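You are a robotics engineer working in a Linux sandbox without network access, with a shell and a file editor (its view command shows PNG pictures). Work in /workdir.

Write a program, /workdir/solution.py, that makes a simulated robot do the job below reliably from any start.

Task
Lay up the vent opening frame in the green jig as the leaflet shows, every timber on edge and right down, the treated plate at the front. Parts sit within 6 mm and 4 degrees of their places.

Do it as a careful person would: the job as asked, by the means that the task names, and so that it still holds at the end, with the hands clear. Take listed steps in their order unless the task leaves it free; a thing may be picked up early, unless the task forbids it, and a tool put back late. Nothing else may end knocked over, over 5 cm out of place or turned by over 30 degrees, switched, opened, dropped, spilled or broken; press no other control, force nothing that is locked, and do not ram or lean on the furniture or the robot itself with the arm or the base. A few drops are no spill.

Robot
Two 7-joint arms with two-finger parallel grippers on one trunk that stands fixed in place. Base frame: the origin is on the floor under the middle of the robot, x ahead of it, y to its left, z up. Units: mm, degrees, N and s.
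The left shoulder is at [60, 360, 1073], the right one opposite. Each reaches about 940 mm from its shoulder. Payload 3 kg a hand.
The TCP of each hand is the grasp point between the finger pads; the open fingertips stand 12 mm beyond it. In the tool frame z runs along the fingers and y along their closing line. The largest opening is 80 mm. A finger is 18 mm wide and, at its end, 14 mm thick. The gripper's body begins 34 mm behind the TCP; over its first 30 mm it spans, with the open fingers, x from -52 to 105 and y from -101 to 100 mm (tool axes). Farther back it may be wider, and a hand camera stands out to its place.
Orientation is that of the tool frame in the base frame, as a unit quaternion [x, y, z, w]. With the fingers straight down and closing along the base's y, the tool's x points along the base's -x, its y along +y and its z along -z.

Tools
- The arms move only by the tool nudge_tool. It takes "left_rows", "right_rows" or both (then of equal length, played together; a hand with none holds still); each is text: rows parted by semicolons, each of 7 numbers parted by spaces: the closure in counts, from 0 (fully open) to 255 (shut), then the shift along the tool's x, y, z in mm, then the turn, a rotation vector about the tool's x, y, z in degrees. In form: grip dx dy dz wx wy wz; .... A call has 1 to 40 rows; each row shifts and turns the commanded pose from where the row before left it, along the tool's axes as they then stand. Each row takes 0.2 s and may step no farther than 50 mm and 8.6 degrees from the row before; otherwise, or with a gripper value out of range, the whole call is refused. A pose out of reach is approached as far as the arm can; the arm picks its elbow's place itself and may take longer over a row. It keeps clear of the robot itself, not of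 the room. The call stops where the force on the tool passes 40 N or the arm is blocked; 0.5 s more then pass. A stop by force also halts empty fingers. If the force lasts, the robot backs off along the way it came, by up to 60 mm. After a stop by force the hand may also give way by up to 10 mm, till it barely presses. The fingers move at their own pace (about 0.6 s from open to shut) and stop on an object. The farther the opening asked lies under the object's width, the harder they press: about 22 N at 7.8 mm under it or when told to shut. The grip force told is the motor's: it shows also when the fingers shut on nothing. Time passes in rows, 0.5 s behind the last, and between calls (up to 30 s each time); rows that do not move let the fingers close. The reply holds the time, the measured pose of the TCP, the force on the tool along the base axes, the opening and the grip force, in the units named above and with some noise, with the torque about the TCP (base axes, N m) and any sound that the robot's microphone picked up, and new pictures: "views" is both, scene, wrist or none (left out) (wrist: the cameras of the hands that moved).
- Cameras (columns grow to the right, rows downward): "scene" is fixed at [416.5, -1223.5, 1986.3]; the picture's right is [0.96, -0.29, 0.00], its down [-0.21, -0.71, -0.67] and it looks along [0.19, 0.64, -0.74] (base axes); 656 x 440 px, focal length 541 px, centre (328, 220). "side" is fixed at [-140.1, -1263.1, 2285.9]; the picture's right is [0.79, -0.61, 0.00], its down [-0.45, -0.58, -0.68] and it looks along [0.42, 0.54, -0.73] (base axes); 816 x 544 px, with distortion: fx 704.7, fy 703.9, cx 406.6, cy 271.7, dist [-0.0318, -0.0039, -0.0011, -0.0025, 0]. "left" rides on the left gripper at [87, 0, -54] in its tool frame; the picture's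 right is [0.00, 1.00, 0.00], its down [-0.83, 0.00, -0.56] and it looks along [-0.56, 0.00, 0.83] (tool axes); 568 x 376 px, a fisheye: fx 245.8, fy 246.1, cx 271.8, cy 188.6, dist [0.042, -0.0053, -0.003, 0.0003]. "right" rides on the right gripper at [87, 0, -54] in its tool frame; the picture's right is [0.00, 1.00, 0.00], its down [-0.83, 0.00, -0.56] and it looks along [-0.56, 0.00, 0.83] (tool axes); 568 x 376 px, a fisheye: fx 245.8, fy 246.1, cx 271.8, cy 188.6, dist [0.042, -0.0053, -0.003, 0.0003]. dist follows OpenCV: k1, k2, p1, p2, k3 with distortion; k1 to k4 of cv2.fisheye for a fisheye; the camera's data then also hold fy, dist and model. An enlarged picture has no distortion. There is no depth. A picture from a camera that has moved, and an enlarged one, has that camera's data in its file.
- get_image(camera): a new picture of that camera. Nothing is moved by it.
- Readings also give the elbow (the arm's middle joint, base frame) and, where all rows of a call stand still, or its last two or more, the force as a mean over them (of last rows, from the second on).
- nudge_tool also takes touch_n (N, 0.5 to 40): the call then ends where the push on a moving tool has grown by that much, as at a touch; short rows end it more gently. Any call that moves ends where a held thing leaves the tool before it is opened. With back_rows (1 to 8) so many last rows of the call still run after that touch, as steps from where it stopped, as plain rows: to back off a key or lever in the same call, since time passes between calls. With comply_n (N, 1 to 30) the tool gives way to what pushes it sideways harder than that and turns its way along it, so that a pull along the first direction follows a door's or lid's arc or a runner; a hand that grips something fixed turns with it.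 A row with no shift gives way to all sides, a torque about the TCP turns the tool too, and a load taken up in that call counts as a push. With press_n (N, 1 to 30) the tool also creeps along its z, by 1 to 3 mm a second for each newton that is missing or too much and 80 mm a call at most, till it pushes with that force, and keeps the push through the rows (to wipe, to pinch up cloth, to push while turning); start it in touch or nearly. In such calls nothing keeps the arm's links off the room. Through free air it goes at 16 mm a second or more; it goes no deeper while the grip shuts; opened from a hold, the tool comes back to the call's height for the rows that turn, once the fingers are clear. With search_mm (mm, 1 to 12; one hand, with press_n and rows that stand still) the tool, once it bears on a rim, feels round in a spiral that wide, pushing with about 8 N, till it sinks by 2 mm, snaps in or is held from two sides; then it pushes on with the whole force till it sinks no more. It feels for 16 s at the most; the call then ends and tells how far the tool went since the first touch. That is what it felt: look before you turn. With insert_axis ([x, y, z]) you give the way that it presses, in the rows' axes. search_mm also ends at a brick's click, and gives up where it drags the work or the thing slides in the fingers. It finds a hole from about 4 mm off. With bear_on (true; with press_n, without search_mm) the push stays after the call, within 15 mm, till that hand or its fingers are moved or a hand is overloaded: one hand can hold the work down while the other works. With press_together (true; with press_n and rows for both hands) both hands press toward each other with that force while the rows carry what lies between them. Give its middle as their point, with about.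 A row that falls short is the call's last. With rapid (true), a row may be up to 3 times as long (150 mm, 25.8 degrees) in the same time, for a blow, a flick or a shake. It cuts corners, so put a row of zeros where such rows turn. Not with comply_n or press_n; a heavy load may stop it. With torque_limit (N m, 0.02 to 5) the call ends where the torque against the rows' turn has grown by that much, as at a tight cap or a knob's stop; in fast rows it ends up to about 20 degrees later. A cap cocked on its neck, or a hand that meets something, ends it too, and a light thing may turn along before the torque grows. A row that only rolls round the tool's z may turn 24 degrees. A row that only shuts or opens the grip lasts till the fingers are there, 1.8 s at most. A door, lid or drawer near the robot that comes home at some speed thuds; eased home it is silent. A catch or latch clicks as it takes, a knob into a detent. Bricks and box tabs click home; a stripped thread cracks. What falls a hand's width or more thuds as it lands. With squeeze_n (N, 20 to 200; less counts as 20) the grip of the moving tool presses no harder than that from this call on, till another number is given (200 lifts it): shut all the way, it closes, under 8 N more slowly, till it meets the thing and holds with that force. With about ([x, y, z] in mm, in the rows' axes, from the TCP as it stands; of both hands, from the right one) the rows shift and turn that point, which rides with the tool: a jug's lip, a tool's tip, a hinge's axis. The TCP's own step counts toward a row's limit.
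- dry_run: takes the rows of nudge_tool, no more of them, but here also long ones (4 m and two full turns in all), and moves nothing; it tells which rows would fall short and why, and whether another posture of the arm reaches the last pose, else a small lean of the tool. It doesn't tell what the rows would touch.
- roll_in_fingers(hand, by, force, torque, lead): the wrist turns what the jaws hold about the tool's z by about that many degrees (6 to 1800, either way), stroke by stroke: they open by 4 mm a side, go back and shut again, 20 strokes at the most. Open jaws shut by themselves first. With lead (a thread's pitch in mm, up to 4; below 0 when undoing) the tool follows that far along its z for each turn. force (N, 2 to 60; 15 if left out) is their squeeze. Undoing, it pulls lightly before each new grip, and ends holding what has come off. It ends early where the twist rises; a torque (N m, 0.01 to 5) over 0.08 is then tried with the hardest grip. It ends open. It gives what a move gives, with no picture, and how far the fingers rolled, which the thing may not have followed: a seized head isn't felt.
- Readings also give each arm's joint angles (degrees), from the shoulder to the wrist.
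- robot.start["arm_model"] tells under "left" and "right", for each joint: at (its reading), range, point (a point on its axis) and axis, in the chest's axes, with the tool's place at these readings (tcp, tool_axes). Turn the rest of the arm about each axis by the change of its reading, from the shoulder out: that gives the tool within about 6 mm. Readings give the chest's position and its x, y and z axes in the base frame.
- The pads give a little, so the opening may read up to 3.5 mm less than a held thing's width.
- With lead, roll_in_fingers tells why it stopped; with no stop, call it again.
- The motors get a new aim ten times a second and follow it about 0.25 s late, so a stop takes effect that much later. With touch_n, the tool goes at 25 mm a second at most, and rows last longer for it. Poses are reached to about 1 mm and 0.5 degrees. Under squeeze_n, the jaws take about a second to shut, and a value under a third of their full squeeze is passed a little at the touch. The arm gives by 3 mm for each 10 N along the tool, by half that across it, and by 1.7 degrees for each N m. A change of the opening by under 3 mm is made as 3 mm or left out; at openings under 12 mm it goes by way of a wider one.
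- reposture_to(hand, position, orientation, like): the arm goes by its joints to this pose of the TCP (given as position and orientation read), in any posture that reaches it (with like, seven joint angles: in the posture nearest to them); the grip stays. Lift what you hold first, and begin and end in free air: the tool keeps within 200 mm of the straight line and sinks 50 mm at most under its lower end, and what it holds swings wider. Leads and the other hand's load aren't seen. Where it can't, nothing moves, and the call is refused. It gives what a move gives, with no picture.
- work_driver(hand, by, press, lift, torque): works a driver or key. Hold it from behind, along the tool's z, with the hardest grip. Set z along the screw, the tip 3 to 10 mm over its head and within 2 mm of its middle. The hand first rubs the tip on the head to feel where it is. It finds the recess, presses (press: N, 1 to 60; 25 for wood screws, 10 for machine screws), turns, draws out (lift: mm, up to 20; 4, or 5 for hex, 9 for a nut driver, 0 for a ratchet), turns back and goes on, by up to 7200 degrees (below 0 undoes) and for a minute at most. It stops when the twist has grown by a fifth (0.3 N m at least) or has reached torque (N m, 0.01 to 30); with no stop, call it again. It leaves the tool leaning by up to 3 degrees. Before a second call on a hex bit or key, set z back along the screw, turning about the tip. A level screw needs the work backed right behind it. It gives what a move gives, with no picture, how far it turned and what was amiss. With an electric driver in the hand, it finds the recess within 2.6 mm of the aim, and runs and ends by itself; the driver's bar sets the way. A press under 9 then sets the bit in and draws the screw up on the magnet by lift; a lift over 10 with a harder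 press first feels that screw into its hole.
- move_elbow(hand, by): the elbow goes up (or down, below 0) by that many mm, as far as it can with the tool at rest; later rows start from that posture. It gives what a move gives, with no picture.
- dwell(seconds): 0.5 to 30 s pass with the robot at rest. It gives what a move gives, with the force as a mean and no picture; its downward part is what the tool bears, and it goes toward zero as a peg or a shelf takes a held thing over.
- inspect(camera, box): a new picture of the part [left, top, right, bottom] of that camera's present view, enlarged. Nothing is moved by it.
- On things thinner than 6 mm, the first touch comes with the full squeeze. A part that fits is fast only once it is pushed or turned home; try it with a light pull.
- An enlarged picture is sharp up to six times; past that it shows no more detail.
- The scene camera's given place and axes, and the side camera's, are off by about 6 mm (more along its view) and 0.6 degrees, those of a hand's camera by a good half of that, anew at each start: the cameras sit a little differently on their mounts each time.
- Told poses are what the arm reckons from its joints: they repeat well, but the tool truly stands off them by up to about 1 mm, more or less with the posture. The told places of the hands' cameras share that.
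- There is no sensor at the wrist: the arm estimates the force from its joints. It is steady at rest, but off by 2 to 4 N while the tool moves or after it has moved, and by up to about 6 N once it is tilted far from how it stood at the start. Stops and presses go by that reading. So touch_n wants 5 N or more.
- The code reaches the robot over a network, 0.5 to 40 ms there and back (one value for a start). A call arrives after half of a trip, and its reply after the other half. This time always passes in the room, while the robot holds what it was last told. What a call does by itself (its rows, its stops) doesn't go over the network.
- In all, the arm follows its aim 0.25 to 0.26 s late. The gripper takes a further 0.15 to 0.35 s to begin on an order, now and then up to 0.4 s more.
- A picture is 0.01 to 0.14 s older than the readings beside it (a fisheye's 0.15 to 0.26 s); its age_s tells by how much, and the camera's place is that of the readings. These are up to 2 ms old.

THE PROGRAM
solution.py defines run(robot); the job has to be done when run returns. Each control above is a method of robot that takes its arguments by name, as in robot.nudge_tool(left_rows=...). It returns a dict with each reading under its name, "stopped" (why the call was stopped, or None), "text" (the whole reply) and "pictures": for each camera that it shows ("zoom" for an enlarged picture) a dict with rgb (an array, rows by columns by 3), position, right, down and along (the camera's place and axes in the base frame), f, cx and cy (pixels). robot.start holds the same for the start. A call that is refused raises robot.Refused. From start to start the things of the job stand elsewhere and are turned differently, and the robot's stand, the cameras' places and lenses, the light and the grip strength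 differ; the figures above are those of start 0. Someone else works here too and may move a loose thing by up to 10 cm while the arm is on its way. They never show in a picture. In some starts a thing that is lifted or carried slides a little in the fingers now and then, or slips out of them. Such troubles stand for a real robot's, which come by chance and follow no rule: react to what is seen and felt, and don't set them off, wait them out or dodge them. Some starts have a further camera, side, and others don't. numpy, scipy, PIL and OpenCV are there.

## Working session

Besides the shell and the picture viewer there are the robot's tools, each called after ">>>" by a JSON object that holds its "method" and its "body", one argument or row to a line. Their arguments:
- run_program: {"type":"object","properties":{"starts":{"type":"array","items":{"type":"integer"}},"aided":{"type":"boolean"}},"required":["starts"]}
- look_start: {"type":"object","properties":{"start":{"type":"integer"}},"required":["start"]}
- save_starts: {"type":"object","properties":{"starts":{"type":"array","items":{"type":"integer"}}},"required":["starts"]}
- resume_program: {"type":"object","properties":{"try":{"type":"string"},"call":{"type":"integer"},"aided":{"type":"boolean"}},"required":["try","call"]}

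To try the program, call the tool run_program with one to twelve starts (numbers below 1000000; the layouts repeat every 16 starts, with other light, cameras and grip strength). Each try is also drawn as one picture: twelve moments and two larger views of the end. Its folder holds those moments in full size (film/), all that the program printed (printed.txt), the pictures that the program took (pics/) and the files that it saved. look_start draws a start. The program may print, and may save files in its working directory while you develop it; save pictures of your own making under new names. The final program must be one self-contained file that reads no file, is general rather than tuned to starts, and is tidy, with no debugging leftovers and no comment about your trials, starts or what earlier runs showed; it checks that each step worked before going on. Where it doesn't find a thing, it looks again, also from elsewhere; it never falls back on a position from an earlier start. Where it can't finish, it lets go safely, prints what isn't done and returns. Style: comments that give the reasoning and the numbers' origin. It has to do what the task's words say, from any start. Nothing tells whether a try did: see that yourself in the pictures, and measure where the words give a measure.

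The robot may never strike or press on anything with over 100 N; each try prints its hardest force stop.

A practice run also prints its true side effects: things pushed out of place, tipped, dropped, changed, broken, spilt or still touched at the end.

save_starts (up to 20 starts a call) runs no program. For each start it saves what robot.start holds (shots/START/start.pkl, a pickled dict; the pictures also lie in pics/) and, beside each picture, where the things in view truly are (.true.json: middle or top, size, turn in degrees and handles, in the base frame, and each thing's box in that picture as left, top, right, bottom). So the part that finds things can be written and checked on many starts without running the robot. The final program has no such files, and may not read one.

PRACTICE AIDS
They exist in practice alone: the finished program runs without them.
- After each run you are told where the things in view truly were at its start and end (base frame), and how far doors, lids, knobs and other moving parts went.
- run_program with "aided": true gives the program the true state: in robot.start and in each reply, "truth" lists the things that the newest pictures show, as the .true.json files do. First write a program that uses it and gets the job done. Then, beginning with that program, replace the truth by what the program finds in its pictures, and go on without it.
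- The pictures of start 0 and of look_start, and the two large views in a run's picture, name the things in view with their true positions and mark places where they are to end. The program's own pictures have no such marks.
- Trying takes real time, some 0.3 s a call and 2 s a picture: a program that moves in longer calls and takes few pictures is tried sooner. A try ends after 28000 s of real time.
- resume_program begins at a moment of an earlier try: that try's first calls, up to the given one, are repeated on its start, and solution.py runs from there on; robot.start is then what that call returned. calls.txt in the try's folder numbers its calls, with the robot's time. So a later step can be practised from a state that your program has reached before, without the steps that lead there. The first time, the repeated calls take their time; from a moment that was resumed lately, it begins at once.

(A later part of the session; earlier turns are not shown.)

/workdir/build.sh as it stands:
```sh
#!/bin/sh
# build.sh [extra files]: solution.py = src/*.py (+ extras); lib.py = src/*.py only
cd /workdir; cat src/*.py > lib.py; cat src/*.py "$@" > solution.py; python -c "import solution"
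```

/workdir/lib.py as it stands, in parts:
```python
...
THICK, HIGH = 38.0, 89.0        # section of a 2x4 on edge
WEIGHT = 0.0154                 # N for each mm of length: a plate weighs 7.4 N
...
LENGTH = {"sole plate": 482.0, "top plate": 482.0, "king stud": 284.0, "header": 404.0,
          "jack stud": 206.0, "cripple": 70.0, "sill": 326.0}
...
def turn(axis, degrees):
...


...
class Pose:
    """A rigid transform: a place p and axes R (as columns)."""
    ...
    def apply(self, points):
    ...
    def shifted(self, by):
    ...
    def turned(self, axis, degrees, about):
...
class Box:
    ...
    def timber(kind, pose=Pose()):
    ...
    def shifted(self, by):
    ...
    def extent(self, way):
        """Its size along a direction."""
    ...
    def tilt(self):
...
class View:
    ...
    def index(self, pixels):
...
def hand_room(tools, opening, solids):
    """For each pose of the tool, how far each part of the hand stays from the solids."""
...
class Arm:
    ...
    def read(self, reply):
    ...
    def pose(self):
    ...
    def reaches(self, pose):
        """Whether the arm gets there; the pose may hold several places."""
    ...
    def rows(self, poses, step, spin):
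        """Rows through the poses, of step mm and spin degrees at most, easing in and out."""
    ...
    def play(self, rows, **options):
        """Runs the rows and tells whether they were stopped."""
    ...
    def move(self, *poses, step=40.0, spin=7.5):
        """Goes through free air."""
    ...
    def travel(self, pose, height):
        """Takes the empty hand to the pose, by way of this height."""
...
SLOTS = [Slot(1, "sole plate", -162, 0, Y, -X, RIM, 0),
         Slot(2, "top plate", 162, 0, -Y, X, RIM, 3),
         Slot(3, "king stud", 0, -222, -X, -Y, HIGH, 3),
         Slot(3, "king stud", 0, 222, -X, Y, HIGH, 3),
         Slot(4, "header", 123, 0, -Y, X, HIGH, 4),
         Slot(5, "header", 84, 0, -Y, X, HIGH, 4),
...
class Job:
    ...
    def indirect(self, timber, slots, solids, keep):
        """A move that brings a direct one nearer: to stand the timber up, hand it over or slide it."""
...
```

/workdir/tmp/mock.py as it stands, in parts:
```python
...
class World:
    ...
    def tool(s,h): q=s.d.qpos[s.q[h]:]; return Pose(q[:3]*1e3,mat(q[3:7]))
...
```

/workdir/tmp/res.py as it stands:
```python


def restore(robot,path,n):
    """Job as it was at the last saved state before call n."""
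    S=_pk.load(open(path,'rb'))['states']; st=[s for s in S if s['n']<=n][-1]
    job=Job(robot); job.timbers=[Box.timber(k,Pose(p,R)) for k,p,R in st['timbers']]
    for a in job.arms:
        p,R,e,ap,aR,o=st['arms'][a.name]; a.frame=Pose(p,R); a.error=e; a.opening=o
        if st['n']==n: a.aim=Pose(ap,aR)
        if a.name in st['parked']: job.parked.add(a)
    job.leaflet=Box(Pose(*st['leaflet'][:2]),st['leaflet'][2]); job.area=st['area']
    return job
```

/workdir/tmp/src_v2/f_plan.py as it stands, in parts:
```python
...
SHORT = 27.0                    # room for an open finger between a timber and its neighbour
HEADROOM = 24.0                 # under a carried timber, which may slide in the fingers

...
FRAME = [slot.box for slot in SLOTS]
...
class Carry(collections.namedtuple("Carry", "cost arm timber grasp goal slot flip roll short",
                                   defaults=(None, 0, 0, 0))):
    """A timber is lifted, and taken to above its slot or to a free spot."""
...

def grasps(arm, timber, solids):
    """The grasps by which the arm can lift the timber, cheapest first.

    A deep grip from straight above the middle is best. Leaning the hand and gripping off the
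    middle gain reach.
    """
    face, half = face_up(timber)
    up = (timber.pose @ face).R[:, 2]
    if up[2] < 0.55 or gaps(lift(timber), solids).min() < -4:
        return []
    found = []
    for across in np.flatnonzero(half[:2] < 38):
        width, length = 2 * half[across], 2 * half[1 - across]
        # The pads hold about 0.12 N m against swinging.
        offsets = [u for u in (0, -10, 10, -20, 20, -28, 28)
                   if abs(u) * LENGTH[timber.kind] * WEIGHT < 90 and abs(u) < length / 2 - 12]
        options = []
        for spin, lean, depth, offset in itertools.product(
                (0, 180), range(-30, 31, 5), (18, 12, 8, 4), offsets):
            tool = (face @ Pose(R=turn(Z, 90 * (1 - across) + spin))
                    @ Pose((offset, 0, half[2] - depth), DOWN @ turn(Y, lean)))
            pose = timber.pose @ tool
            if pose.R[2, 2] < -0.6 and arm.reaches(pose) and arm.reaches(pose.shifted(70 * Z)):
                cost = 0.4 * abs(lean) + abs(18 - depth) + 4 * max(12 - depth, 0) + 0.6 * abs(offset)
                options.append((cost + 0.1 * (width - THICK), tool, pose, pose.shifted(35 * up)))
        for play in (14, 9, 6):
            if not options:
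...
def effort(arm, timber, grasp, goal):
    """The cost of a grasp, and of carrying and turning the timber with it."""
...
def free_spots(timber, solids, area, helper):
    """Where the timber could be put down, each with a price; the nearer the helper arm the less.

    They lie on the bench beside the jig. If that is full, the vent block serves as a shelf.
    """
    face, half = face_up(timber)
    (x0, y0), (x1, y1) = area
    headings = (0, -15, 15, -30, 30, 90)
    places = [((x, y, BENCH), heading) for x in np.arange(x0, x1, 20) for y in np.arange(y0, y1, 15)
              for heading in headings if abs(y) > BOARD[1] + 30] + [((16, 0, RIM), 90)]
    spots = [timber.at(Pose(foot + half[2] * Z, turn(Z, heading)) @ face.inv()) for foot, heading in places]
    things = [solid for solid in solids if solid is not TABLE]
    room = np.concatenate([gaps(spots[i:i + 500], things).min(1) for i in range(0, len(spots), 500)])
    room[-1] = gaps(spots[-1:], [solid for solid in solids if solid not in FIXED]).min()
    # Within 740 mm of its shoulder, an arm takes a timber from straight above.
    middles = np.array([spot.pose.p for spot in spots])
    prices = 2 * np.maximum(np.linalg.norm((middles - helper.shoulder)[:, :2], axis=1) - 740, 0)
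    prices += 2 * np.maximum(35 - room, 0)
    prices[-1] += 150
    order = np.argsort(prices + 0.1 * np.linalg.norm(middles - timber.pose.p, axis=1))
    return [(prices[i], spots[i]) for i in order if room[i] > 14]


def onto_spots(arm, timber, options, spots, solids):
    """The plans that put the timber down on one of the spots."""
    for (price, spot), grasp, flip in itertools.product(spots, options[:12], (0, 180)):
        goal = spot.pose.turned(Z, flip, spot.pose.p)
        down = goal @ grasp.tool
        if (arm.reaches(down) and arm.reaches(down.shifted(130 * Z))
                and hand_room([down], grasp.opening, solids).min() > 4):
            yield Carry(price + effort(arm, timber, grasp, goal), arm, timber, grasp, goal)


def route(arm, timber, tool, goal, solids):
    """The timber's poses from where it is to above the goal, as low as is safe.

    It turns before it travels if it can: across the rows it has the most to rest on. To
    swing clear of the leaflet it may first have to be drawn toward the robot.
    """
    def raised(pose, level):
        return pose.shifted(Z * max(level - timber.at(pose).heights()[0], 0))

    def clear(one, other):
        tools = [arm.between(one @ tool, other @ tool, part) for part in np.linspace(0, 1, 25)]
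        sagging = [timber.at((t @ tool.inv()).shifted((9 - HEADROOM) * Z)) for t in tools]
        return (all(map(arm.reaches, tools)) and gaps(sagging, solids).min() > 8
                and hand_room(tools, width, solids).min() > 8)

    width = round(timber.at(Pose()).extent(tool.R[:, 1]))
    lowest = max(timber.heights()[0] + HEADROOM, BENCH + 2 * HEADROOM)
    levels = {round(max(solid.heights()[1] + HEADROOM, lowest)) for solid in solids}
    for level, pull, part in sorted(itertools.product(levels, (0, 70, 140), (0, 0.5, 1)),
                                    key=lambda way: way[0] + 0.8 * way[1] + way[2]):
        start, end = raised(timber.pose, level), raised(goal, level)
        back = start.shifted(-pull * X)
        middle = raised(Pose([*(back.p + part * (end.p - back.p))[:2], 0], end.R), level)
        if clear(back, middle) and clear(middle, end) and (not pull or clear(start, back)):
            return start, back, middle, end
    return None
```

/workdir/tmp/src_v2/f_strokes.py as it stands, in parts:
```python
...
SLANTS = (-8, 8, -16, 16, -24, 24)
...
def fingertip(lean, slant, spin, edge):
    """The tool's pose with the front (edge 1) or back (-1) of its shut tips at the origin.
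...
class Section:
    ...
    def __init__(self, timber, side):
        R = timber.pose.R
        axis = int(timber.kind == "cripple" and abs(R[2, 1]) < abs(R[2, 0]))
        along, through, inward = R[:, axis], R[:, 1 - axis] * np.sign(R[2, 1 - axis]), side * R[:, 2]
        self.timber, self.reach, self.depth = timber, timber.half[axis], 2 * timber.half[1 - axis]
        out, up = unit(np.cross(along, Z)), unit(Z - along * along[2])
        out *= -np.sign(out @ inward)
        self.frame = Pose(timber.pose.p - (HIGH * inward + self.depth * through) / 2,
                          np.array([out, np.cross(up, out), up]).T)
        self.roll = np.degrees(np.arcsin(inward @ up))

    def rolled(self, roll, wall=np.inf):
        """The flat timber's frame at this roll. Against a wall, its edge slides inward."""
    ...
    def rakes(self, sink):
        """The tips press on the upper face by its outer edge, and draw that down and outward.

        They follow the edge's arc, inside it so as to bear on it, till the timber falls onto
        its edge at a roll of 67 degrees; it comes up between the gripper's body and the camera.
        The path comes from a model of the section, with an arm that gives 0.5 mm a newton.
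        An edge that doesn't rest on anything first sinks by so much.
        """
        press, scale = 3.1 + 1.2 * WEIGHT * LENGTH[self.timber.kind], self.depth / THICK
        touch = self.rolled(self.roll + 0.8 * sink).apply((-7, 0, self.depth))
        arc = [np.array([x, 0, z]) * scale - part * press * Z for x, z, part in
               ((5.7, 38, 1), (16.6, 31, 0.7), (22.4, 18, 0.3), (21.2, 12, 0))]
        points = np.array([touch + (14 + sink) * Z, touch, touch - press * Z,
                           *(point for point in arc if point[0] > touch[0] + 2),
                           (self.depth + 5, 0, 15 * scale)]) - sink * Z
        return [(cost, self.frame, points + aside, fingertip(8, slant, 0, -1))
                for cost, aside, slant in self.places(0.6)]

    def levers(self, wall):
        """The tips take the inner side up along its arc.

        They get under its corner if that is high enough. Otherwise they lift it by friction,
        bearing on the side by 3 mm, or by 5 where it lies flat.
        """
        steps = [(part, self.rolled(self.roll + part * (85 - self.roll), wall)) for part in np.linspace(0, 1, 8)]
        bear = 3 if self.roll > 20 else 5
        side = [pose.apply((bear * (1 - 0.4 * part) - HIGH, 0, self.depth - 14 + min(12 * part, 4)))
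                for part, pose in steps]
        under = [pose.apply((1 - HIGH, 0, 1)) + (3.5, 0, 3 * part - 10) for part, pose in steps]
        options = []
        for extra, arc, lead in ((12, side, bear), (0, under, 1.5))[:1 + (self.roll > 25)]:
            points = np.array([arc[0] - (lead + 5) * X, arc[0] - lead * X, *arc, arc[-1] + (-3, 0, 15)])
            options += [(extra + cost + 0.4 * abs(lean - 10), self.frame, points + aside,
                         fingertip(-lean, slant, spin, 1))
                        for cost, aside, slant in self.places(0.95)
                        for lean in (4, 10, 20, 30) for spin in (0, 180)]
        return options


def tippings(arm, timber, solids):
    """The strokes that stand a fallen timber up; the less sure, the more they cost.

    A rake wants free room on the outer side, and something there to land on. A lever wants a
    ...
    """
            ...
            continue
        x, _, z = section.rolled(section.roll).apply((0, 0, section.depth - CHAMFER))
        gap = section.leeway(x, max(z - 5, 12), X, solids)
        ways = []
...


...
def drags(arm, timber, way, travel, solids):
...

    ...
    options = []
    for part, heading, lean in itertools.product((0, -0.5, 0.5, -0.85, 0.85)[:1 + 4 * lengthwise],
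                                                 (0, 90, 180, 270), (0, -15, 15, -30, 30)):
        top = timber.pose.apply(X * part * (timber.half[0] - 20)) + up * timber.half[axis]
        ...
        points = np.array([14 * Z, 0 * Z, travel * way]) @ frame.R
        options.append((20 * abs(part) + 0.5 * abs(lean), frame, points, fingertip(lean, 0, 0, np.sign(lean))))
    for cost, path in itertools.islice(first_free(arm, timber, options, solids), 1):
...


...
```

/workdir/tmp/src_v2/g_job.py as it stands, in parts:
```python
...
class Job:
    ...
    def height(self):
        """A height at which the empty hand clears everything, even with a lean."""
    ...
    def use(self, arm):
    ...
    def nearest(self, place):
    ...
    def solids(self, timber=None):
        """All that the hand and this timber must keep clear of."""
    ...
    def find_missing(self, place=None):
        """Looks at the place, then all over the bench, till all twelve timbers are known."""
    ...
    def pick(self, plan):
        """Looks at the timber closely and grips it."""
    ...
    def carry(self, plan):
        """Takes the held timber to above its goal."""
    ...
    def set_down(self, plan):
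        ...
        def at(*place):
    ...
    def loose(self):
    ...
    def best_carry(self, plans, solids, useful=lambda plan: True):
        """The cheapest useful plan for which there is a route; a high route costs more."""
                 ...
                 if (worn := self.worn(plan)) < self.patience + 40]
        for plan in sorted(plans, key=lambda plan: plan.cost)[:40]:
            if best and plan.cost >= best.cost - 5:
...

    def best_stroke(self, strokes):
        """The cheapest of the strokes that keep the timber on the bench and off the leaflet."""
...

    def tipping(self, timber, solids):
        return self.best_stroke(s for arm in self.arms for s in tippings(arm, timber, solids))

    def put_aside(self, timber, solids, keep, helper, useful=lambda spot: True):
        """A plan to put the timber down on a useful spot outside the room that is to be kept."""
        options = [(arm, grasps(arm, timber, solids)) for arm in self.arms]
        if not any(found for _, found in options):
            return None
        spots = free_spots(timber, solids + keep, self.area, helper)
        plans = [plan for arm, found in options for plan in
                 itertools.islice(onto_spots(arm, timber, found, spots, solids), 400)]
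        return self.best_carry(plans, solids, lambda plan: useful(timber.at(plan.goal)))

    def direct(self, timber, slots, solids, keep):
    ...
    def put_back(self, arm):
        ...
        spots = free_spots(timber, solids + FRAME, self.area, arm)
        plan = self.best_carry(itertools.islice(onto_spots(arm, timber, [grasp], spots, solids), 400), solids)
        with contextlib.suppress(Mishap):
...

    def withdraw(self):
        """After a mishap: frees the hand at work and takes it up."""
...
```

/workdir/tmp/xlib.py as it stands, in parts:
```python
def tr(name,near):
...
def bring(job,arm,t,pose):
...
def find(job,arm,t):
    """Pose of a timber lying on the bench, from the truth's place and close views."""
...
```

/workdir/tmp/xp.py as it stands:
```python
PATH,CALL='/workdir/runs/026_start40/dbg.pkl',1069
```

```bash
cd /workdir; cat tmp/mock.py
```

```text
# development mock: MuJoCo bench with floating hands; perception replaced by noisy truth
import sys,os; sys.path.insert(0,'/workdir'); sys.path.insert(0,os.environ.get('LIBDIR','/workdir'))
import mujoco,json,glob,pickle,time,cv2,numpy as np,lib
from lib import *
from data import KIND
from scipy.spatial.transform import Rotation as Rot
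np.set_printoptions(suppress=True,linewidth=200,precision=0)
J0=np.array([711,-150,818.])
LF={0:(231,265,279,-159),1:(227,291,373,-105),2:(231,222,354,-163),3:(250,294,329,-119),8:(313,178,262,-240),15:(379,215,344,-201),4:(208,316,327,-87),5:(405,186,286,-217),6:(293,321,262,-98),7:(370,184,314,-233),9:(333,300,239,-109),10:(282,163,286,-257),11:(374,225,304,-189),12:(252,240,316,-175),13:(390,251,312,-162),14:(253,377,234,-43)}
def layout(s):
    T={}
    for f in glob.glob(f'/workdir/shots/{s}/pics/*.true.json'):
        for x in json.load(open(f))['things']:
            if x['name'] in KIND: T[str(x['centre'])]=x
    tim=[Box.timber(KIND[x['name']],Pose([x['centre'][0]-711,x['centre'][1]+150,26.5],turn(Z,x['yaw']))) for _,x in sorted(T.items())]
    bl,br=np.array(LF[s],float).reshape(2,2); d=bl-br
    return tim,Box(Pose((*(bl+br)/2,BENCH),turn(Z,np.degrees(np.arctan2(-d[0],d[1]))))@Pose(R=turn(Y,30))@Pose((30,0,148)),(38,220,158))
def quat(R): return np.roll(Rot.from_matrix(R).as_quat(),1)
def mat(q): return Rot.from_quat(np.roll(q,-1)).as_matrix()
def f(v): return ' '.join(f'{x:.6f}' for x in np.ravel(v))
def geom(b,extra=''): return f'<geom type="box" size="{f(b.half/1e3)}" pos="{f(b.pose.p/1e3)}" quat="{f(quat(b.pose.R))}" {extra}/>'
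def verts(kind):
    h=Box.timber(kind).half; g=2 if kind=='cripple' else 0
    return [c*(h-CHAMFER*np.eye(3)[a])/1e3 for c in CORNERS for a in range(3) if a!=g]
class Refused(Exception): pass
class World:
    Refused=Refused
    def __init__(s,timbers,leaflet,rng):
        s.rng=rng; s.kinds=[t.kind for t in timbers]; s.leaflet=leaflet
        mu=rng.uniform(.38,.5); hands=''
        for h in('left','right'):
            P=hand_parts(0.0); body=''.join(geom(Box(b.pose,b.half-1),'contype="2" conaffinity="1" mass="0" friction="0.6"') for b in P[4:])
            fing=''
            for k,sd in enumerate((-1,1)):
                fing+=f'''<body gravcomp="1"><joint name="{h}f{k}" type="slide" axis="0 {sd} 0" damping="350" range="0 0.04" armature="0.5"/>{geom(Box(P[k].pose,(9,7,11+TIP)),f'name="{h}p{k}" contype="2" conaffinity="1" priority="1" friction="1.0" mass="0.05"')}{geom(Box(P[2+k].pose.shifted((0,0,-1.5)),(9,6,22)),'contype="2" conaffinity="1" mass="0.02" friction="0.5"')}</body>'''
            hands+=f'''<body name="{h}" gravcomp="1"><inertial pos="0 0 0" mass="3" diaginertia="0.03 0.03 0.03"/>'''+''.join(f'<joint name="{h}{i}" type="slide" axis="{f(np.eye(3)[i])}" stiffness="{k}" damping="{1.6*np.sqrt(3*k)}"/>' for i,k in enumerate((4500,4500,2800)))+f'<joint name="{h}3" type="ball" stiffness="45" damping="2"/>{body}{fing}</body>'
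        xml=f'''<mujoco><option timestep="0.002" cone="elliptic" impratio="8" integrator="implicitfast"/><compiler angle="radian"/>
<default><geom solref="0.006 1" solimp="0.95 0.99 0.001" friction="{mu}"/></default>
<asset>{''.join(f'<mesh name="{k}" vertex="{f(verts(k))}"/>' for k in LENGTH)}</asset><worldbody>
{geom(Box.spanning(-286,560,-720,800,-60,BENCH))}{geom(BASE)}{''.join(map(geom,JIG))}{geom(Box(leaflet.pose@Pose((-20,0,0)),(10,210,148)),'name="leaflet"')}<geom type="plane" size="5 5 1" pos="0 0 -0.818"/>
{''.join(f'<body name="t{i}"><freejoint/><geom type="mesh" mesh="{t.kind}" mass="{LENGTH[t.kind]*WEIGHT/9.81}"/></body>' for i,t in enumerate(timbers))}{hands}</worldbody>
<equality>{''.join(f'<joint joint1="{h}f0" joint2="{h}f1" solref="0.005 1"/>' for h in('left','right'))}</equality>
<actuator>{''.join(f'<position joint="{h}f{k}" kp="6000" forcerange="-30 30"/>' for h in('left','right') for k in(0,1))}</actuator></mujoco>'''
        s.m=m=mujoco.MjModel.from_xml_string(xml); s.d=d=mujoco.MjData(m); s.n=len(timbers)
        for i,t in enumerate(timbers): s.put(i,t.pose)
        s.q={h:m.joint(h+'0').qposadr[0] for h in('left','right')}; s.v={h:m.joint(h+'0').dofadr[0] for h in('left','right')}
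        s.cmd={}; s.clock=0; s.calls=0; s.hold=None; s.slip_at=None; s.slips=0; s.slip_chance=0; s.peak=0; s.leaf=0; s.lg=m.geom('leaflet').id; s.events=[]; s.limp=0
        for k,h in enumerate(('left','right')):
            s.jump(h,Pose(PARKING[h]-J0,DOWN)); d.qpos[s.q[h]+7:s.q[h]+9]=0.04; d.ctrl[2*k:2*k+2]=0.04
        mujoco.mj_step(m,d,100); s.start=s.reply(None)
    def put(s,i,p): s.d.qpos[7*i:7*i+7]=[*p.p/1e3,*quat(p.R)]; s.d.qvel[6*i:6*i+6]=0
    def truth(s): return [Box.timber(k,Pose(s.d.qpos[7*i:7*i+3]*1e3,mat(s.d.qpos[7*i+3:7*i+7]))) for i,k in enumerate(s.kinds)]
    def tool(s,h): q=s.d.qpos[s.q[h]:]; return Pose(q[:3]*1e3,mat(q[3:7]))
    def width(s,h): return s.d.qpos[s.q[h]+7:s.q[h]+9].sum()*1e3
    def aim(s,h,p): s.cmd[h]=p; s.m.qpos_spring[s.q[h]:s.q[h]+7]=[*p.p/1e3,*quat(p.R)]
    def jump(s,h,p): s.aim(h,p); q=s.q[h]; s.d.qpos[q:q+7]=s.m.qpos_spring[q:q+7]; s.d.qvel[s.v[h]:s.v[h]+6]=0
    def force(s,h):
        q,v=s.q[h],s.v[h]; return np.array([4500,4500,2800])*(s.d.qpos[q:q+3]-s.m.qpos_spring[q:q+3])+s.m.dof_damping[v:v+3]*s.d.qvel[v:v+3]
    def reply(s,stop,text=''):
        r=dict(stopped=stop,text=text,clock=s.clock)
        for h in s.q:
            t=s.tool(h); r.update({h+'_position':t.p+J0,h+'_orientation':Rot.from_matrix(t.R).as_quat(),h+'_gripper_width':s.width(h),h+'_wrist_force':s.force(h),h+'_joint angles':np.zeros(7)})
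        return r
    def reposture_to(s,hand,position,orientation,like): s.jump(hand,Pose(np.array(position)-J0,DOWN)); return s.reply(None)
    def reach(s,h,p):
        x,y,z=(p.p+J0-WRIST_BACK*p.R[:,2]-SHOULDER[h])@p.R
        return np.hypot(z,np.hypot(x,y)-WRIST_SIDE)<720
    def tick(s,h):
        mujoco.mj_step(s.m,s.d,10); s.clock+=0.02
        if s.d.ncon and (s.d.contact.geom==s.lg).any(): s.leaf+=1
        if s.limp and s.clock>s.limp: s.limp=0; s.pads(h,1.0)
        if s.hold is not None:
            i,seat,z0=s.hold; z=s.d.qpos[7*i+2]*1e3
            if s.slip_at is None and z>z0+15:
                s.slip_at=s.clock+s.rng.uniform(*s.window) if s.rng.random()<s.slip_chance else np.inf
            if s.slip_at is not None and s.clock>s.slip_at:
                s.slip_at=np.inf; s.slips+=1; s.limp=s.clock+0.5; s.pads(h,1e-4); s.on_slip()
            if np.linalg.norm(s.tool(h).local(s.d.qpos[7*i:7*i+3]*1e3)-seat)>30: s.hold=None; return True
    window=(0.2,9)
    def on_slip(s): pass
    def pads(s,h,mu):
        for k in(0,1): s.m.geom(f'{h}p{k}').friction[0]=mu
    def calm(s,h,a,b):
        if s.hold is not None or abs(s.d.qvel[:6*s.n]).max()>0.02: return False
        return hand_room([a,b],80.0,s.truth()+FIXED+[s.leaflet]).min()>28
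    def nudge_tool(s,left_rows=None,right_rows=None,touch_n=None,press_n=None):
        h='left' if left_rows else 'right'; k=0 if left_rows else 2; s.calls+=1
        rows=np.array([r.split() for r in (left_rows or right_rows).split(';')],float)
        if len(rows)>40 or np.linalg.norm(rows[:,1:4],axis=1).max()>50 or np.linalg.norm(rows[:,4:],axis=1).max()>8.6: raise Refused(str(abs(rows).max(0)))
        f0=s.force(h); stop=None; text=''
        for row in [*rows,None]:
            a=s.cmd[h]; step=np.zeros(6) if row is None else row[1:]; b=a.nudged(step)
            if row is not None:
                want=0.04*(1-row[0]/255)
                if want>0.001: s.hold=None
                s.d.ctrl[k:k+2]=want if want>0.001 else -0.002
                if not s.reach(h,b) and step.any(): text='out of reach'; b=a; step=step*0
            if not press_n and s.calm(h,a,b):
                s.jump(h,b); s.clock+=0.2; s.d.qpos[s.q[h]+7:s.q[h]+9]=max(s.d.ctrl[k],0)
                if text: break
                continue
            n=25 if row is None else max(10,int(np.linalg.norm(step[:3])/0.5) if touch_n else 0)
            way=unit(b.p-a.p)
            for j in range(n):
                p=s.cmd[h].nudged(step/n) if press_n else a.nudged(step*(j+1)/n)
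                if press_n: p=p.shifted(p.R[:,2]*np.clip(2*(press_n+s.force(h)@p.R[:,2]),-20,16)*0.02)
                s.aim(h,p)
                if s.tick(h): stop='the held thing left the tool'; break
                F=s.force(h); s.peak=max(s.peak,np.linalg.norm(F))
                if np.linalg.norm(F)>40: stop='force'; s.events.append('force stop'); break
                if touch_n and row is not None and -(F-f0)@way>touch_n: stop='touch'; break
            if stop or text: break
        if stop:
            t=s.tool(h); s.aim(h,Pose(t.p,s.cmd[h].R))
            for j in range(25): s.tick(h)
        if s.hold is None and s.d.ctrl[k]<0 and s.width(h)>30 and not s.limp:
            t=s.tool(h); T=s.truth(); i=int(np.argmin([distances(t.p[None],[b])[0] for b in T])); s.hold=(i,t.local(T[i].pose.p),T[i].pose.p[2]); s.slip_at=None
        return s.reply(stop,text)
    def rest(s):
        for _ in range(100):
            if abs(s.d.qvel[:6*s.n]).max()<0.02: break
            mujoco.mj_step(s.m,s.d,20)
FLIPS=[np.eye(3),turn(X,180),turn(Y,180),turn(Z,180)]
class Eye:
    def __init__(s,arm): s.camera=arm.pose@MOUNT
    def shows(s,p,b=()): return np.ones(len(p),bool)
def attach(W):
    rng=W.rng
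    def seen(t,level=None):
        p=t.pose.shifted(rng.normal(size=3)*(0.4,0.4,0.3))
        t=t.at(Pose(p.p,turn(rng.normal(size=3),0.1)@p.R))
        if abs(t.pose.R[2]).max()>np.cos(np.radians(1.2)):
            z=t.pose.p[2]; t=levelled(t,FIXED)[0]; t.pose.p[2]=z
        return t
    def near(timber):
        c=[t for t in W.truth() if t.kind==timber.kind and same_place(t,timber,14)]
        if not c: return None
        t=c[0]; return t.at(max((t.pose@Pose(R=F) for F in FLIPS),key=lambda p:np.trace(p.R.T@timber.pose.R)))
    def refine(timber,*a,**k):
        t=near(timber); return (seen(t),0.8) if t else (timber,0.0)
    def search(kinds,views,region,known,fallen,hunches=()):
        W.rest(); return [seen(t) for t in W.truth() if t.pose.p[2]>-50 and not any(k.kind==t.kind and same_place(k,t,14) for k in known)]
    def in_fingers(held,view,pushed):
        if W.hold is None: return held,0
        t=W.truth()[W.hold[0]]; tool=view.camera@MOUNT.inv()
        return held.at(max((tool.inv()@t.pose@Pose(R=F) for F in FLIPS),key=lambda p:np.trace(p.R.T@held.pose.R))),0.5
    def picture(arm,*a):
        arm.play([np.zeros(6)]*2); return Eye(arm)
    lib.refine,lib.search,lib.in_fingers,Arm.picture=refine,search,in_fingers,picture
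    job=Job(W)
    for a in job.arms: a.frame=Pose(J0); job.parked.add(a)
    job.timbers=[seen(t) for t in W.truth()]; job.leaflet=W.leaflet
    return job
COL={'sole plate':(90,170,110),'top plate':(150,200,230),'king stud':(120,160,240),'header':(200,170,120),'jack stud':(200,130,200),'cripple':(80,220,240),'sill':(180,180,255)}
def picture(T,leaflet=None,mid=(0,0),span=800,size=400,extra=(),label=''):
    eye=np.array([mid[0]-420,mid[1]-150,1000.]); f=unit(np.array([*mid,20])-eye); r=unit(np.cross(f,Z)); R=np.array([r,np.cross(f,r),f]).T
    u,v=np.meshgrid(np.arange(size)-size/2,np.arange(int(size*.8))-size*.4); rays=np.stack([u,v,0*u+size*1100/span],-1)@R.T
    im=np.zeros(u.shape+(3,)); depth=np.full(u.shape,np.inf)
    things=[(Box.spanning(-286,560,-720,800,-60,BENCH),(110,120,130)),(BASE,(140,150,160))]+[(b,(70,100,30)) for b in JIG]+[(t,COL[t.kind]) for t in T]+[(b,(60,60,255)) for b in extra]+([(leaflet,(255,255,255))] if leaflet else [])
    for b,c in things:
        o=b.pose.local(eye); d=rays@b.pose.R+1e-9; a1,a2=(-b.half-o)/d,(b.half-o)/d; lo=np.minimum(a1,a2); t=lo.max(-1); ok=(t<np.maximum(a1,a2).min(-1))&(t<depth)&(t>0)
        ax=lo.argmax(-1); P=abs(o+d*t[...,None]); edge=((b.half-P)<1.6).sum(-1)>1
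        im[ok]=(np.array(c)*((0.55+0.45*abs(b.pose.R[2])[ax])*np.where(edge,.45,1))[...,None])[ok]; depth[ok]=t[ok]
    im=im.astype(np.uint8); cv2.putText(im,label,(4,16),0,0.5,(255,255,255),1); return im
def tiles(ims,name='a',cols=4):
    ims=list(ims)
    while len(ims)%cols: ims.append(ims[0]*0)
    cv2.imwrite(f'/workdir/pics/{name}.png',np.vstack([np.hstack(ims[i:i+cols]) for i in range(0,len(ims),cols)]))
def correct(W):
    T=W.truth()
    return [any(t.kind==sl.kind and np.linalg.norm(t.pose.p-sl.box.pose.p)<6 and abs(np.diag(sl.box.pose.R.T@t.pose.R)).min()>np.cos(np.radians(4)) for t in T) for sl in SLOTS]
def pack(T): return [(t.kind,t.pose.p,t.pose.R) for t in T]
def unpack(L): return [Box.timber(k,Pose(p,R)) for k,p,R in L]
```

```bash
cd /workdir; python - <<'E'
def sub(p,a,b):
    s=open(p).read(); assert s.count(a)==1,(p,a,s.count(a)); open(p,'w').write(s.replace(a,b))
p='src/f_plan.py'
sub(p,'def grasps(arm, timber, solids):','def grasps(arm, timber, solids, leans=range(-30, 31, 5)):')
sub(p,'''        for spin, lean, depth, offset in itertools.product(
                (0, 180), range(-30, 31, 5), (18, 12, 8, 4), offsets):''','''        for spin, lean, depth, offset in itertools.product((0, 180), leans, (18, 12, 8, 4), offsets):''')
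sub(p,'''    prices += 2 * np.maximum(35 - room, 0)
''','''    prices += 2 * np.maximum(35 - room, 0)
    prices += 1.5 * np.maximum(x0 + 100 - middles[:, 0], 0)     # what falls there may reach the edge
''')
sub(p,'''        goal = spot.pose.turned(Z, flip, spot.pose.p)
        down = goal @ grasp.tool
        if (arm.reaches(down) and arm.reaches(down.shifted(130 * Z))
''','''        over = 180 * ((spot.pose @ grasp.tool).R[2, 2] > 0)     # the end that is held goes on top
        goal = spot.pose.turned(Z, flip, spot.pose.p) @ Pose(R=turn(X, over))
        down = goal @ grasp.tool
        if (down.R[2, 2] < -0.55 and arm.reaches(down) and arm.reaches(down.shifted(130 * Z))
''')
p='src/g_job.py'
sub(p,'''    def tipping(self, timber, solids):
        return self.best_stroke(s for arm in self.arms for s in tippings(arm, timber, solids))

    def put_aside(self, timber, solids, keep, helper, useful=lambda spot: True):
        """A plan to put the timber down on a useful spot outside the room that is to be kept."""
        options = [(arm, grasps(arm, timber, solids)) for arm in self.arms]
        if not any(found for _, found in options):
            return None
        spots = free_spots(timber, solids + keep, self.area, helper)
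        plans = [plan for arm, found in options for plan in
                 itertools.islice(onto_spots(arm, timber, found, spots, solids), 400)]
        return self.best_carry(plans, solids, lambda plan: useful(timber.at(plan.goal)))
''','''    def put_aside(self, timber, solids, keep, helper, useful=lambda spot: True, stand=False):
        """A plan to put the timber down on a useful spot outside the room that is to be kept.

        To stand a cripple up, the hand leans by 45 degrees one way, and then the other.
        """
        leans = (-45, 45) if stand else LEANS
        options = [(arm, grasps(arm, timber, solids, leans)) for arm in self.arms]
        if not any(found for _, found in options):
            return None
        spots = free_spots(timber.at(Pose(timber.pose.p)) if stand else timber, solids + keep, self.area, helper)
        plans = [plan for arm, found in options for plan in
                 itertools.islice(onto_spots(arm, timber, found, spots, solids), 400)]
        return self.best_carry(plans, solids, lambda plan: useful(timber.at(plan.goal)))

    def tipping(self, timber, solids):
        """A move that stands a fallen timber up. Only a cripple fits the jaws as it lies."""
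        if timber.kind == "cripple":
            return self.put_aside(timber, solids, FRAME, self.nearest(timber.pose.p), stand=True)
        return self.best_stroke(s for arm in self.arms for s in tippings(arm, timber, solids))
''')
p='src/f_plan.py'
sub(p,'leans=range(-30, 31, 5)):','leans=LEANS):')
sub(p,'''HEADROOM = 24.0  ''','''LEANS = range(-30, 31, 5)       # of a hand that grips, about its closing line
HEADROOM = 24.0  ''')
p='src/f_strokes.py'
sub(p,'''        R = timber.pose.R
        axis = int(timber.kind == "cripple" and abs(R[2, 1]) < abs(R[2, 0]))
        along, through, inward = R[:, axis], R[:, 1 - axis] * np.sign(R[2, 1 - axis]), side * R[:, 2]
        self.timber, self.reach, self.depth = timber, timber.half[axis], 2 * timber.half[1 - axis]
''','''        R = timber.pose.R
        along, through, inward = R[:, 0], R[:, 1] * np.sign(R[2, 1]), side * R[:, 2]
        self.timber, self.reach = timber, timber.half[0]
''')
sub(p,'''        press, scale = 3.1 + 1.2 * WEIGHT * LENGTH[self.timber.kind], self.depth / THICK
        touch = self.rolled(self.roll + 0.8 * sink).apply((-7, 0, self.depth))
        arc = [np.array([x, 0, z]) * scale - part * press * Z for x, z, part in
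               ((5.7, 38, 1), (16.6, 31, 0.7), (22.4, 18, 0.3), (21.2, 12, 0))]
        points = np.array([touch + (14 + sink) * Z, touch, touch - press * Z,
                           *(point for point in arc if point[0] > touch[0] + 2),
                           (self.depth + 5, 0, 15 * scale)]) - sink * Z
''','''        press = 3 + 1.2 * WEIGHT * LENGTH[self.timber.kind]
        touch = self.rolled(self.roll + 0.8 * sink).apply((-8, 0, THICK))
        arc = [(5, 0, 38 - press), (15, 0, 31 - 0.7 * press), (18, 0, 22 - 0.3 * press), (16, 0, 12)]
        points = np.array([touch + (14 + sink) * Z, touch, touch - press * Z,
                           *(point for point in arc if point[0] > touch[0] + 2),
                           (THICK + 5, 0, 15)]) - sink * Z
''')
sub(p,'its edge at a roll of 67 degrees','its edge at a roll of 70 degrees')
s=open(p).read().replace('self.depth','THICK').replace('section.depth','THICK'); open(p,'w').write(s)
# levers: a small spin, so that one finger leads; drags: a slant
sub(p,'for lean in (4, 10, 20, 30) for spin in (0, 180)]','for lean in (4, 10, 20, 30) for spin in (0, 180)]')
sub(p,'''    for part, heading, lean in itertools.product((0, -0.5, 0.5, -0.85, 0.85)[:1 + 4 * lengthwise],
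                                                 (0, 90, 180, 270), (0, -15, 15, -30, 30)):''','''    for part, heading, lean, slant in itertools.product(
            (0, -0.5, 0.5, -0.85, 0.85)[:1 + 4 * lengthwise], (0, 90, 180, 270), (0, -15, 15, -30, 30), SLANTS[:2]):''')
sub(p,'fingertip(lean, 0, 0, np.sign(lean))','fingertip(lean, slant, 0, np.sign(lean))')
E
sed -i 's/s\.depth/THICK/g' tmp/xlib.py
cat > tmp/x.py <<'E'
def _run(robot):
    job=restore(robot,PATH,CALL); job.patience=95
    for i in range(6):
        arm=job.use(job.arms[1]); t=[t for t in job.loose() if t.kind=='cripple'][0]
        try:
            if not find(job,arm,t):
                way=(t.pose.R[:,1] if i%3 else t.pose.R[:,0]); way=way*np.sign(way@(np.array([-30,480,0])-t.pose.p))
                arm.opening=0; h=t.extent(way)/2
                a=Pose(t.pose.p-way*(h+8)+Z*38,np.array([way,np.cross(Z,way),Z]).T)@fingertip(0,0,0,1)
                if not arm.reaches(a): a=Pose(a.p,a.R@turn(Z,180))
                arm.travel(a,job.height()); arm.play(arm.rows([a.shifted(way*(2*h+25))],12,2)); arm.move(a.shifted(way*30+Z*80))
                if not find(job,arm,t): print('not flat'); continue
            t0=_tm.time(); m=job.tipping(t,job.solids(t)); print(t.pose.p,t.pose.R[:,2],f'{_tm.time()-t0:.1f}s',end=' ')
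            if not m: print('no plan'); break
            job.pick(m); j0=m.arm.joints; job.carry(m); job.set_down(m)
            print(m.arm.name,f'{m.cost:.0f}',m.grasp.tool.p,j0.round(),m.arm.joints.round(),'->',m.goal.p,tr('cripple',m.goal.p))
        except Mishap as e: print(e); job.withdraw(); job.find_missing(e.place)
E
./build.sh tmp/dbg.py tmp/res.py tmp/xlib.py tmp/xp.py tmp/x.py; cd tmp; python - <<'E'
import subprocess
L=[l.split() for l in open('b_a.txt') if len(l.split())>3 and l.split()[3]=='cri']
print(len(L)); open('cri.txt','w').write(' '.join(l[0] for l in L))
E
NP=1 sh batch.sh cri $(cat cri.txt) > /dev/null 2>&1 &
```

```text
75
```

>>> {"method": "resume_program", "body": {
  "try": "026_start40",
  "call": 1069,
  "aided": true
}}

```text
start 40: the program ran to its end; ended at 1961 s after 50 calls; force stops 0; side effects: none; picture: runs/038_start40/film.png
truly, at the start (base frame, mm): treated sole plate middle [756.0, 260.0, 844.0], turned 0.0 degrees; top plate middle [796.0, -566.0, 844.0], turned 0.0 degrees; king stud middle [621.0, 191.0, 844.0], turned 1.0 degrees; king stud middle [819.0, -483.0, 844.0], turned 4.0 degrees; header piece middle [677.0, 351.0, 844.0], turned 2.0 degrees; header piece middle [751.0, -647.0, 844.0], turned -3.0 degrees; jack stud middle [615.0, 456.0, 844.0], turned 5.0 degrees; jack stud middle [923.0, 438.0, 844.0], turned 15.0 degrees; cripple block middle [840.0, 181.0, 844.0], turned -1.0 degrees; cripple block middle [619.0, -483.0, 844.0], turned 4.0 degrees; cripple block middle [487.0, -521.0, 844.0], turned -23.0 degrees; rough sill middle [684.0, -758.0, 844.0], turned -1.0 degrees
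truly, at the end (base frame, mm): treated sole plate middle [548.0, -150.0, 862.0], turned -90.0 degrees; top plate middle [873.0, -151.0, 862.0], turned 90.0 degrees; king stud middle [711.0, 73.0, 862.0], turned 0.0 degrees; king stud middle [712.0, -372.0, 862.0], turned 0.0 degrees; header piece middle [797.0, -150.0, 862.0], turned 90.0 degrees; header piece middle [835.0, -150.0, 862.0], turned 90.0 degrees; jack stud middle [671.0, 33.0, 862.0], turned 0.0 degrees; jack stud middle [673.0, -334.0, 862.0], turned 0.0 degrees; cripple block middle [602.0, -6.0, 862.0], turned -180.0 degrees; cripple block middle [662.0, 216.0, 819.0], turned -90.0 degrees; cripple block middle [602.0, -295.0, 862.0], turned 0.0 degrees; rough sill middle [684.0, -758.0, 844.0], turned -1.0 degrees
[-205.7  366.1    1. ] [-0.  1.  0.] 0.3s left 73 [ 0.  1. 20.] [-31.  23.  35. 140.  63.  37.  36.] [102.  61. -77. 134. 121.  26. -60.] -> [-105.4  366.4   26.5] (array([-106.,  366.,   26.]), -90.0, 0)
[-48.6 366.1   1. ] [ 1. -0.  0.] 0.0s no plan
[50] END 64s real, 10 views, open 2
```

```bash
cd /workdir; cat > tmp/x.py <<'E'
def _run(robot):
    job=restore(robot,PATH,CALL); job.patience=95; rng=np.random.default_rng(1)
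    for i in range(7):
        t=[t for t in job.loose() if t.kind=='cripple'][0]; arm=job.use(job.nearest(t.pose.p))
        try:
            if not find(job,arm,t):
                if i in(2,4,5,6): t=bring(job,arm,t,Pose({2:(100,480,26.5),4:(170,380,26.5),5:(-150,560,26.5),6:(0,600,26.5)}[i],turn(Z,rng.uniform(-60,60))))
                way=(t.pose.R[:,1] if i%3 else t.pose.R[:,0]); way=way*np.sign(way@(np.array([-30,480,0])-t.pose.p))
                arm.opening=0; h=t.extent(way)/2
                a=Pose(t.pose.p-way*(h+8)+Z*38,np.array([way,np.cross(Z,way),Z]).T)@fingertip(0,0,0,1)
                if not arm.reaches(a): a=Pose(a.p,a.R@turn(Z,180))
                arm.travel(a,job.height()); arm.play(arm.rows([a.shifted(way*(2*h+25))],12,2)); arm.move(a.shifted(way*30+Z*80))
                if not find(job,arm,t): print('not flat'); continue
            for k in range(3):
                t=[t for t in job.loose() if t.kind=='cripple'][0]
                if t.tilt()<5: break
                t0=_tm.time(); m=job.indirect(t,SLOTS[10:11],job.solids(t),FRAME); print(' '*k,t.pose.p.round(),t.pose.R[:,2],f'{_tm.time()-t0:.1f}s',end=' ')
                if not m: print('no plan'); return
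                job.pick(m); j0=m.arm.joints; job.carry(m); job.set_down(m)
                print(m.arm.name,f'{m.cost:.0f}',j0.round(),m.arm.joints.round(),'->',m.goal.p.round(),tr('cripple',m.goal.p)[1:])
        except Mishap as e: print(e); job.withdraw(); job.find_missing(e.place)
E
./build.sh tmp/dbg.py tmp/res.py tmp/xlib.py tmp/xp.py tmp/x.py
```

```text
(no output)
```

>>> {"method": "resume_program", "body": {
  "try": "026_start40",
  "call": 1069,
  "aided": true
}}

```text
start 40: the program ran to its end; ended at 1952 s after 48 calls; force stops 0; side effects: none; picture: runs/039_start40/film.png
truly, at the start (base frame, mm): treated sole plate middle [756.0, 260.0, 844.0], turned 0.0 degrees; top plate middle [796.0, -566.0, 844.0], turned 0.0 degrees; king stud middle [621.0, 191.0, 844.0], turned 1.0 degrees; king stud middle [819.0, -483.0, 844.0], turned 4.0 degrees; header piece middle [677.0, 351.0, 844.0], turned 2.0 degrees; header piece middle [751.0, -647.0, 844.0], turned -3.0 degrees; jack stud middle [615.0, 456.0, 844.0], turned 5.0 degrees; jack stud middle [923.0, 438.0, 844.0], turned 15.0 degrees; cripple block middle [840.0, 181.0, 844.0], turned -1.0 degrees; cripple block middle [619.0, -483.0, 844.0], turned 4.0 degrees; cripple block middle [487.0, -521.0, 844.0], turned -23.0 degrees; rough sill middle [684.0, -758.0, 844.0], turned -1.0 degrees
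truly, at the end (base frame, mm): treated sole plate middle [548.0, -150.0, 862.0], turned -90.0 degrees; top plate middle [873.0, -151.0, 862.0], turned 90.0 degrees; king stud middle [711.0, 73.0, 862.0], turned 0.0 degrees; king stud middle [712.0, -372.0, 862.0], turned 0.0 degrees; header piece middle [797.0, -150.0, 862.0], turned 90.0 degrees; header piece middle [835.0, -150.0, 862.0], turned 90.0 degrees; jack stud middle [671.0, 33.0, 862.0], turned 0.0 degrees; jack stud middle [673.0, -334.0, 862.0], turned 0.0 degrees; cripple block middle [602.0, -6.0, 862.0], turned -180.0 degrees; cripple block middle [663.0, 215.0, 819.0], turned -90.0 degrees; cripple block middle [602.0, -295.0, 862.0], turned 0.0 degrees; rough sill middle [684.0, -758.0, 844.0], turned -1.0 degrees
 [-206.  366.    1.] [ 0. -1.  0.] 0.5s left 73 [-44.  27.  48. 141.  55.  31.  40.] [ 65.  23. -46. 147.   6. -25.  21.] -> [-105.  366.   26.] (-90.0, 0)
 [-47. 365.   1.] [ 1. -0.  0.] 6.7s no plan
[48] END 60s real, 10 views, open 2
```

```bash
cd /workdir; wc -l tmp/b_cri.txt; awk 'NF>9 || $2!="ok"' tmp/b_cri.txt | cut -c1-200
```

```text
46 tmp/b_cri.txt
0 ok 8s cri cripple tilted jig | rcr rcr:home14  
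7 ok 7s cri cripple down jig | rcr>-111,-339 rcr rcr:home14  
11 ok 8s cri cripple tilted jig | rcr rcr:home14  
13 ok 29s cri cripple down bench | rcr>-105,-353 rcr>-105,-353 rcr rcr:home14  
34 ok 8s cri cripple tilted jig | rcr rcr:home14  
35 ok 7s cri cripple up bench | lcr rcr:home14  
39 ok 8s cri cripple tilted jig | rcr rcr:home14  
42 FAIL 26s cri cripple down jig | rcr:drag0 rcr>42,-366 rcr rcr:home14 rcr rcr:home14 STUCK no cripple can be got to its place  
58 ok 7s cri cripple up jig | rcr rcr:home14  
96 ok 11s cri cripple up jig | lcr rcr:home14  
101 ok 7s cri cripple tilted jig | rcr rcr:home14  
110 ok 7s cri cripple up bench | rcr rcr:home14  
112 ok 8s cri cripple up jig | rcr rcr:home14  
129 ok 6s cri cripple down bench | rcr>-101,-474 rcr  
135 ok 7s cri cripple tilted jig | rcr rcr:home14  
147 ok 8s cri cripple up jig | rcr rcr:home14  
151 ok 7s cri cripple tilted jig | rcr rcr:home14  
177 ok 7s cri cripple tilted jig | rcr rcr:home14  
185 ok 14s cri cripple up bench | rcr rcr:home14  
200 ok 7s cri cripple tilted jig | rcr rcr:home14  
203 FAIL 17s cri cripple down jig | rcr>22,-351 rcr rcr:home14 STUCK no cripple can be got to its place  
217 ok 8s cri cripple down jig | rcr>-103,-353 rcr  
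```

```bash
cd /workdir; python - <<'E'
def sub(p,a,b):
    s=open(p).read(); assert s.count(a)==1,(p,a,s.count(a)); open(p,'w').write(s.replace(a,b))
p='src/f_plan.py'
s=open(p).read(); a=s.index('def onto_spots'); b=s.index('def route')
s=s[:a]+'''def onto_spots(arm, timber, options, spots, solids):
    """The best few plans that put the timber down, for each of up to 20 well separated spots."""
    def plans(price, spot):
        for grasp, flip in itertools.product(options[:12], (0, 180)):
            over = 180 * ((spot.pose @ grasp.tool).R[2, 2] > 0)     # the end that is held goes on top
            goal = spot.pose.turned(Z, flip, spot.pose.p) @ Pose(R=turn(X, over))
            down = goal @ grasp.tool
            if (down.R[2, 2] < -0.55 and arm.reaches(down) and arm.reaches(down.shifted(130 * Z))
                    and hand_room([down], grasp.opening, solids).min() > 4):
                yield Carry(price + effort(arm, timber, grasp, goal), arm, timber, grasp, goal)

    found = {}
    for price, spot in spots:
        cell = (*np.rint(spot.pose.p / 50), *np.rint(1.5 * spot.pose.R[0]))
        if len(found) < 20 and cell not in found and (some := list(plans(price, spot))):
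            found[cell] = sorted(some, key=lambda plan: plan.cost)[:3]
    return sum(found.values(), [])


'''+s[b:]
open(p,'w').write(s)
p='src/g_job.py'
sub(p,'''        plans = [plan for arm, found in options for plan in
                 itertools.islice(onto_spots(arm, timber, found, spots, solids), 400)]
''','''        plans = [plan for arm, found in options for plan in onto_spots(arm, timber, found, spots, solids)]
''')
sub(p,'itertools.islice(onto_spots(arm, timber, [grasp], spots, solids), 400)','onto_spots(arm, timber, [grasp], spots, solids)')
sub(p,'key=lambda plan: plan.cost)[:40]:','key=lambda plan: plan.cost)[:60]:')
E
./build.sh tmp/dbg.py tmp/res.py tmp/xlib.py tmp/xp.py tmp/x.py; cd tmp; OMP_NUM_THREADS=1 python m_rec.py film 42 203
```

```text
42 ok 24s cri cripple down jig | rcr:drag0 lcr>-78,354 rcr rcr:home14 rcr rcr:home14 lcr>-78,384  
203 ok 18s cri cripple down jig | rcr>22,-351 rcr rcr:home14 rcr>22,-381 rcr>-78,-381  
```

>>> {"method": "resume_program", "body": {
  "try": "026_start40",
  "call": 1069,
  "aided": true
}}

```text
start 40: the program ran to its end; ended at 2280 s after 277 calls; force stops 0; side effects: none; picture: runs/040_start40/film.png
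truly, at the start (base frame, mm): treated sole plate middle [756.0, 260.0, 844.0], turned 0.0 degrees; top plate middle [796.0, -566.0, 844.0], turned 0.0 degrees; king stud middle [621.0, 191.0, 844.0], turned 1.0 degrees; king stud middle [819.0, -483.0, 844.0], turned 4.0 degrees; header piece middle [677.0, 351.0, 844.0], turned 2.0 degrees; header piece middle [751.0, -647.0, 844.0], turned -3.0 degrees; jack stud middle [615.0, 456.0, 844.0], turned 5.0 degrees; jack stud middle [923.0, 438.0, 844.0], turned 15.0 degrees; cripple block middle [840.0, 181.0, 844.0], turned -1.0 degrees; cripple block middle [619.0, -483.0, 844.0], turned 4.0 degrees; cripple block middle [487.0, -521.0, 844.0], turned -23.0 degrees; rough sill middle [684.0, -758.0, 844.0], turned -1.0 degrees
truly, at the end (base frame, mm): treated sole plate middle [548.0, -150.0, 862.0], turned -90.0 degrees; top plate middle [873.0, -151.0, 862.0], turned 90.0 degrees; king stud middle [711.0, 73.0, 862.0], turned 0.0 degrees; king stud middle [712.0, -372.0, 862.0], turned 0.0 degrees; header piece middle [797.0, -150.0, 862.0], turned 90.0 degrees; header piece middle [835.0, -150.0, 862.0], turned 90.0 degrees; jack stud middle [671.0, 33.0, 862.0], turned 0.0 degrees; jack stud middle [673.0, -334.0, 862.0], turned 0.0 degrees; cripple block middle [602.0, -6.0, 862.0], turned -180.0 degrees; cripple block middle [605.0, -504.0, 844.0], turned -90.0 degrees; cripple block middle [602.0, -295.0, 862.0], turned 0.0 degrees; rough sill middle [684.0, -758.0, 844.0], turned -1.0 degrees
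 [-206.  366.    1.] [ 0. -1.  0.] 0.4s left 73 [-43.  27.  47. 141.  56.  31.  39.] [ 70.  26. -54. 147.  -4. -25.  32.] -> [-105.  366.   26.] (-90.0, 0)
 [-48. 366.   1.] [ 1. -0.  0.] 2.5s right 115 [  34.   72.   26.   48.  -48.   54. -115.] [-16.  22.   5. 121. -35.  39. -74.] -> [ -85. -354.    1.] (-180.0, 90)
  [ -84. -354.    1.] [-0. -1.  0.] 0.5s right 86 [-21.  39.  -6. 101.  46.  72.  36.] [-72.  24.  54. 149.   1. -25. -28.] -> [-105. -354.   26.] (-91.0, 0)
there is no way to carry a timber
not flat
there is no way to carry a timber
there is no way to carry a timber
there is no way to carry a timber
[99]    SHORT  row 5 (row 5: joint 6 at its end (1 is at the shoulder); short by 5.0 mm and 0.0 degrees)
[118] MISHAP there is no way to carry a timber [-104. -356.   53.]
[176] MISHAP there is no way to carry a timber [-105. -333.   52.]
[215] MISHAP there is no way to carry a timber [-105. -354.   53.]
[254] MISHAP there is no way to carry a timber [-105. -354.   53.]
[277] END 301s real, 58 views, open 2
```

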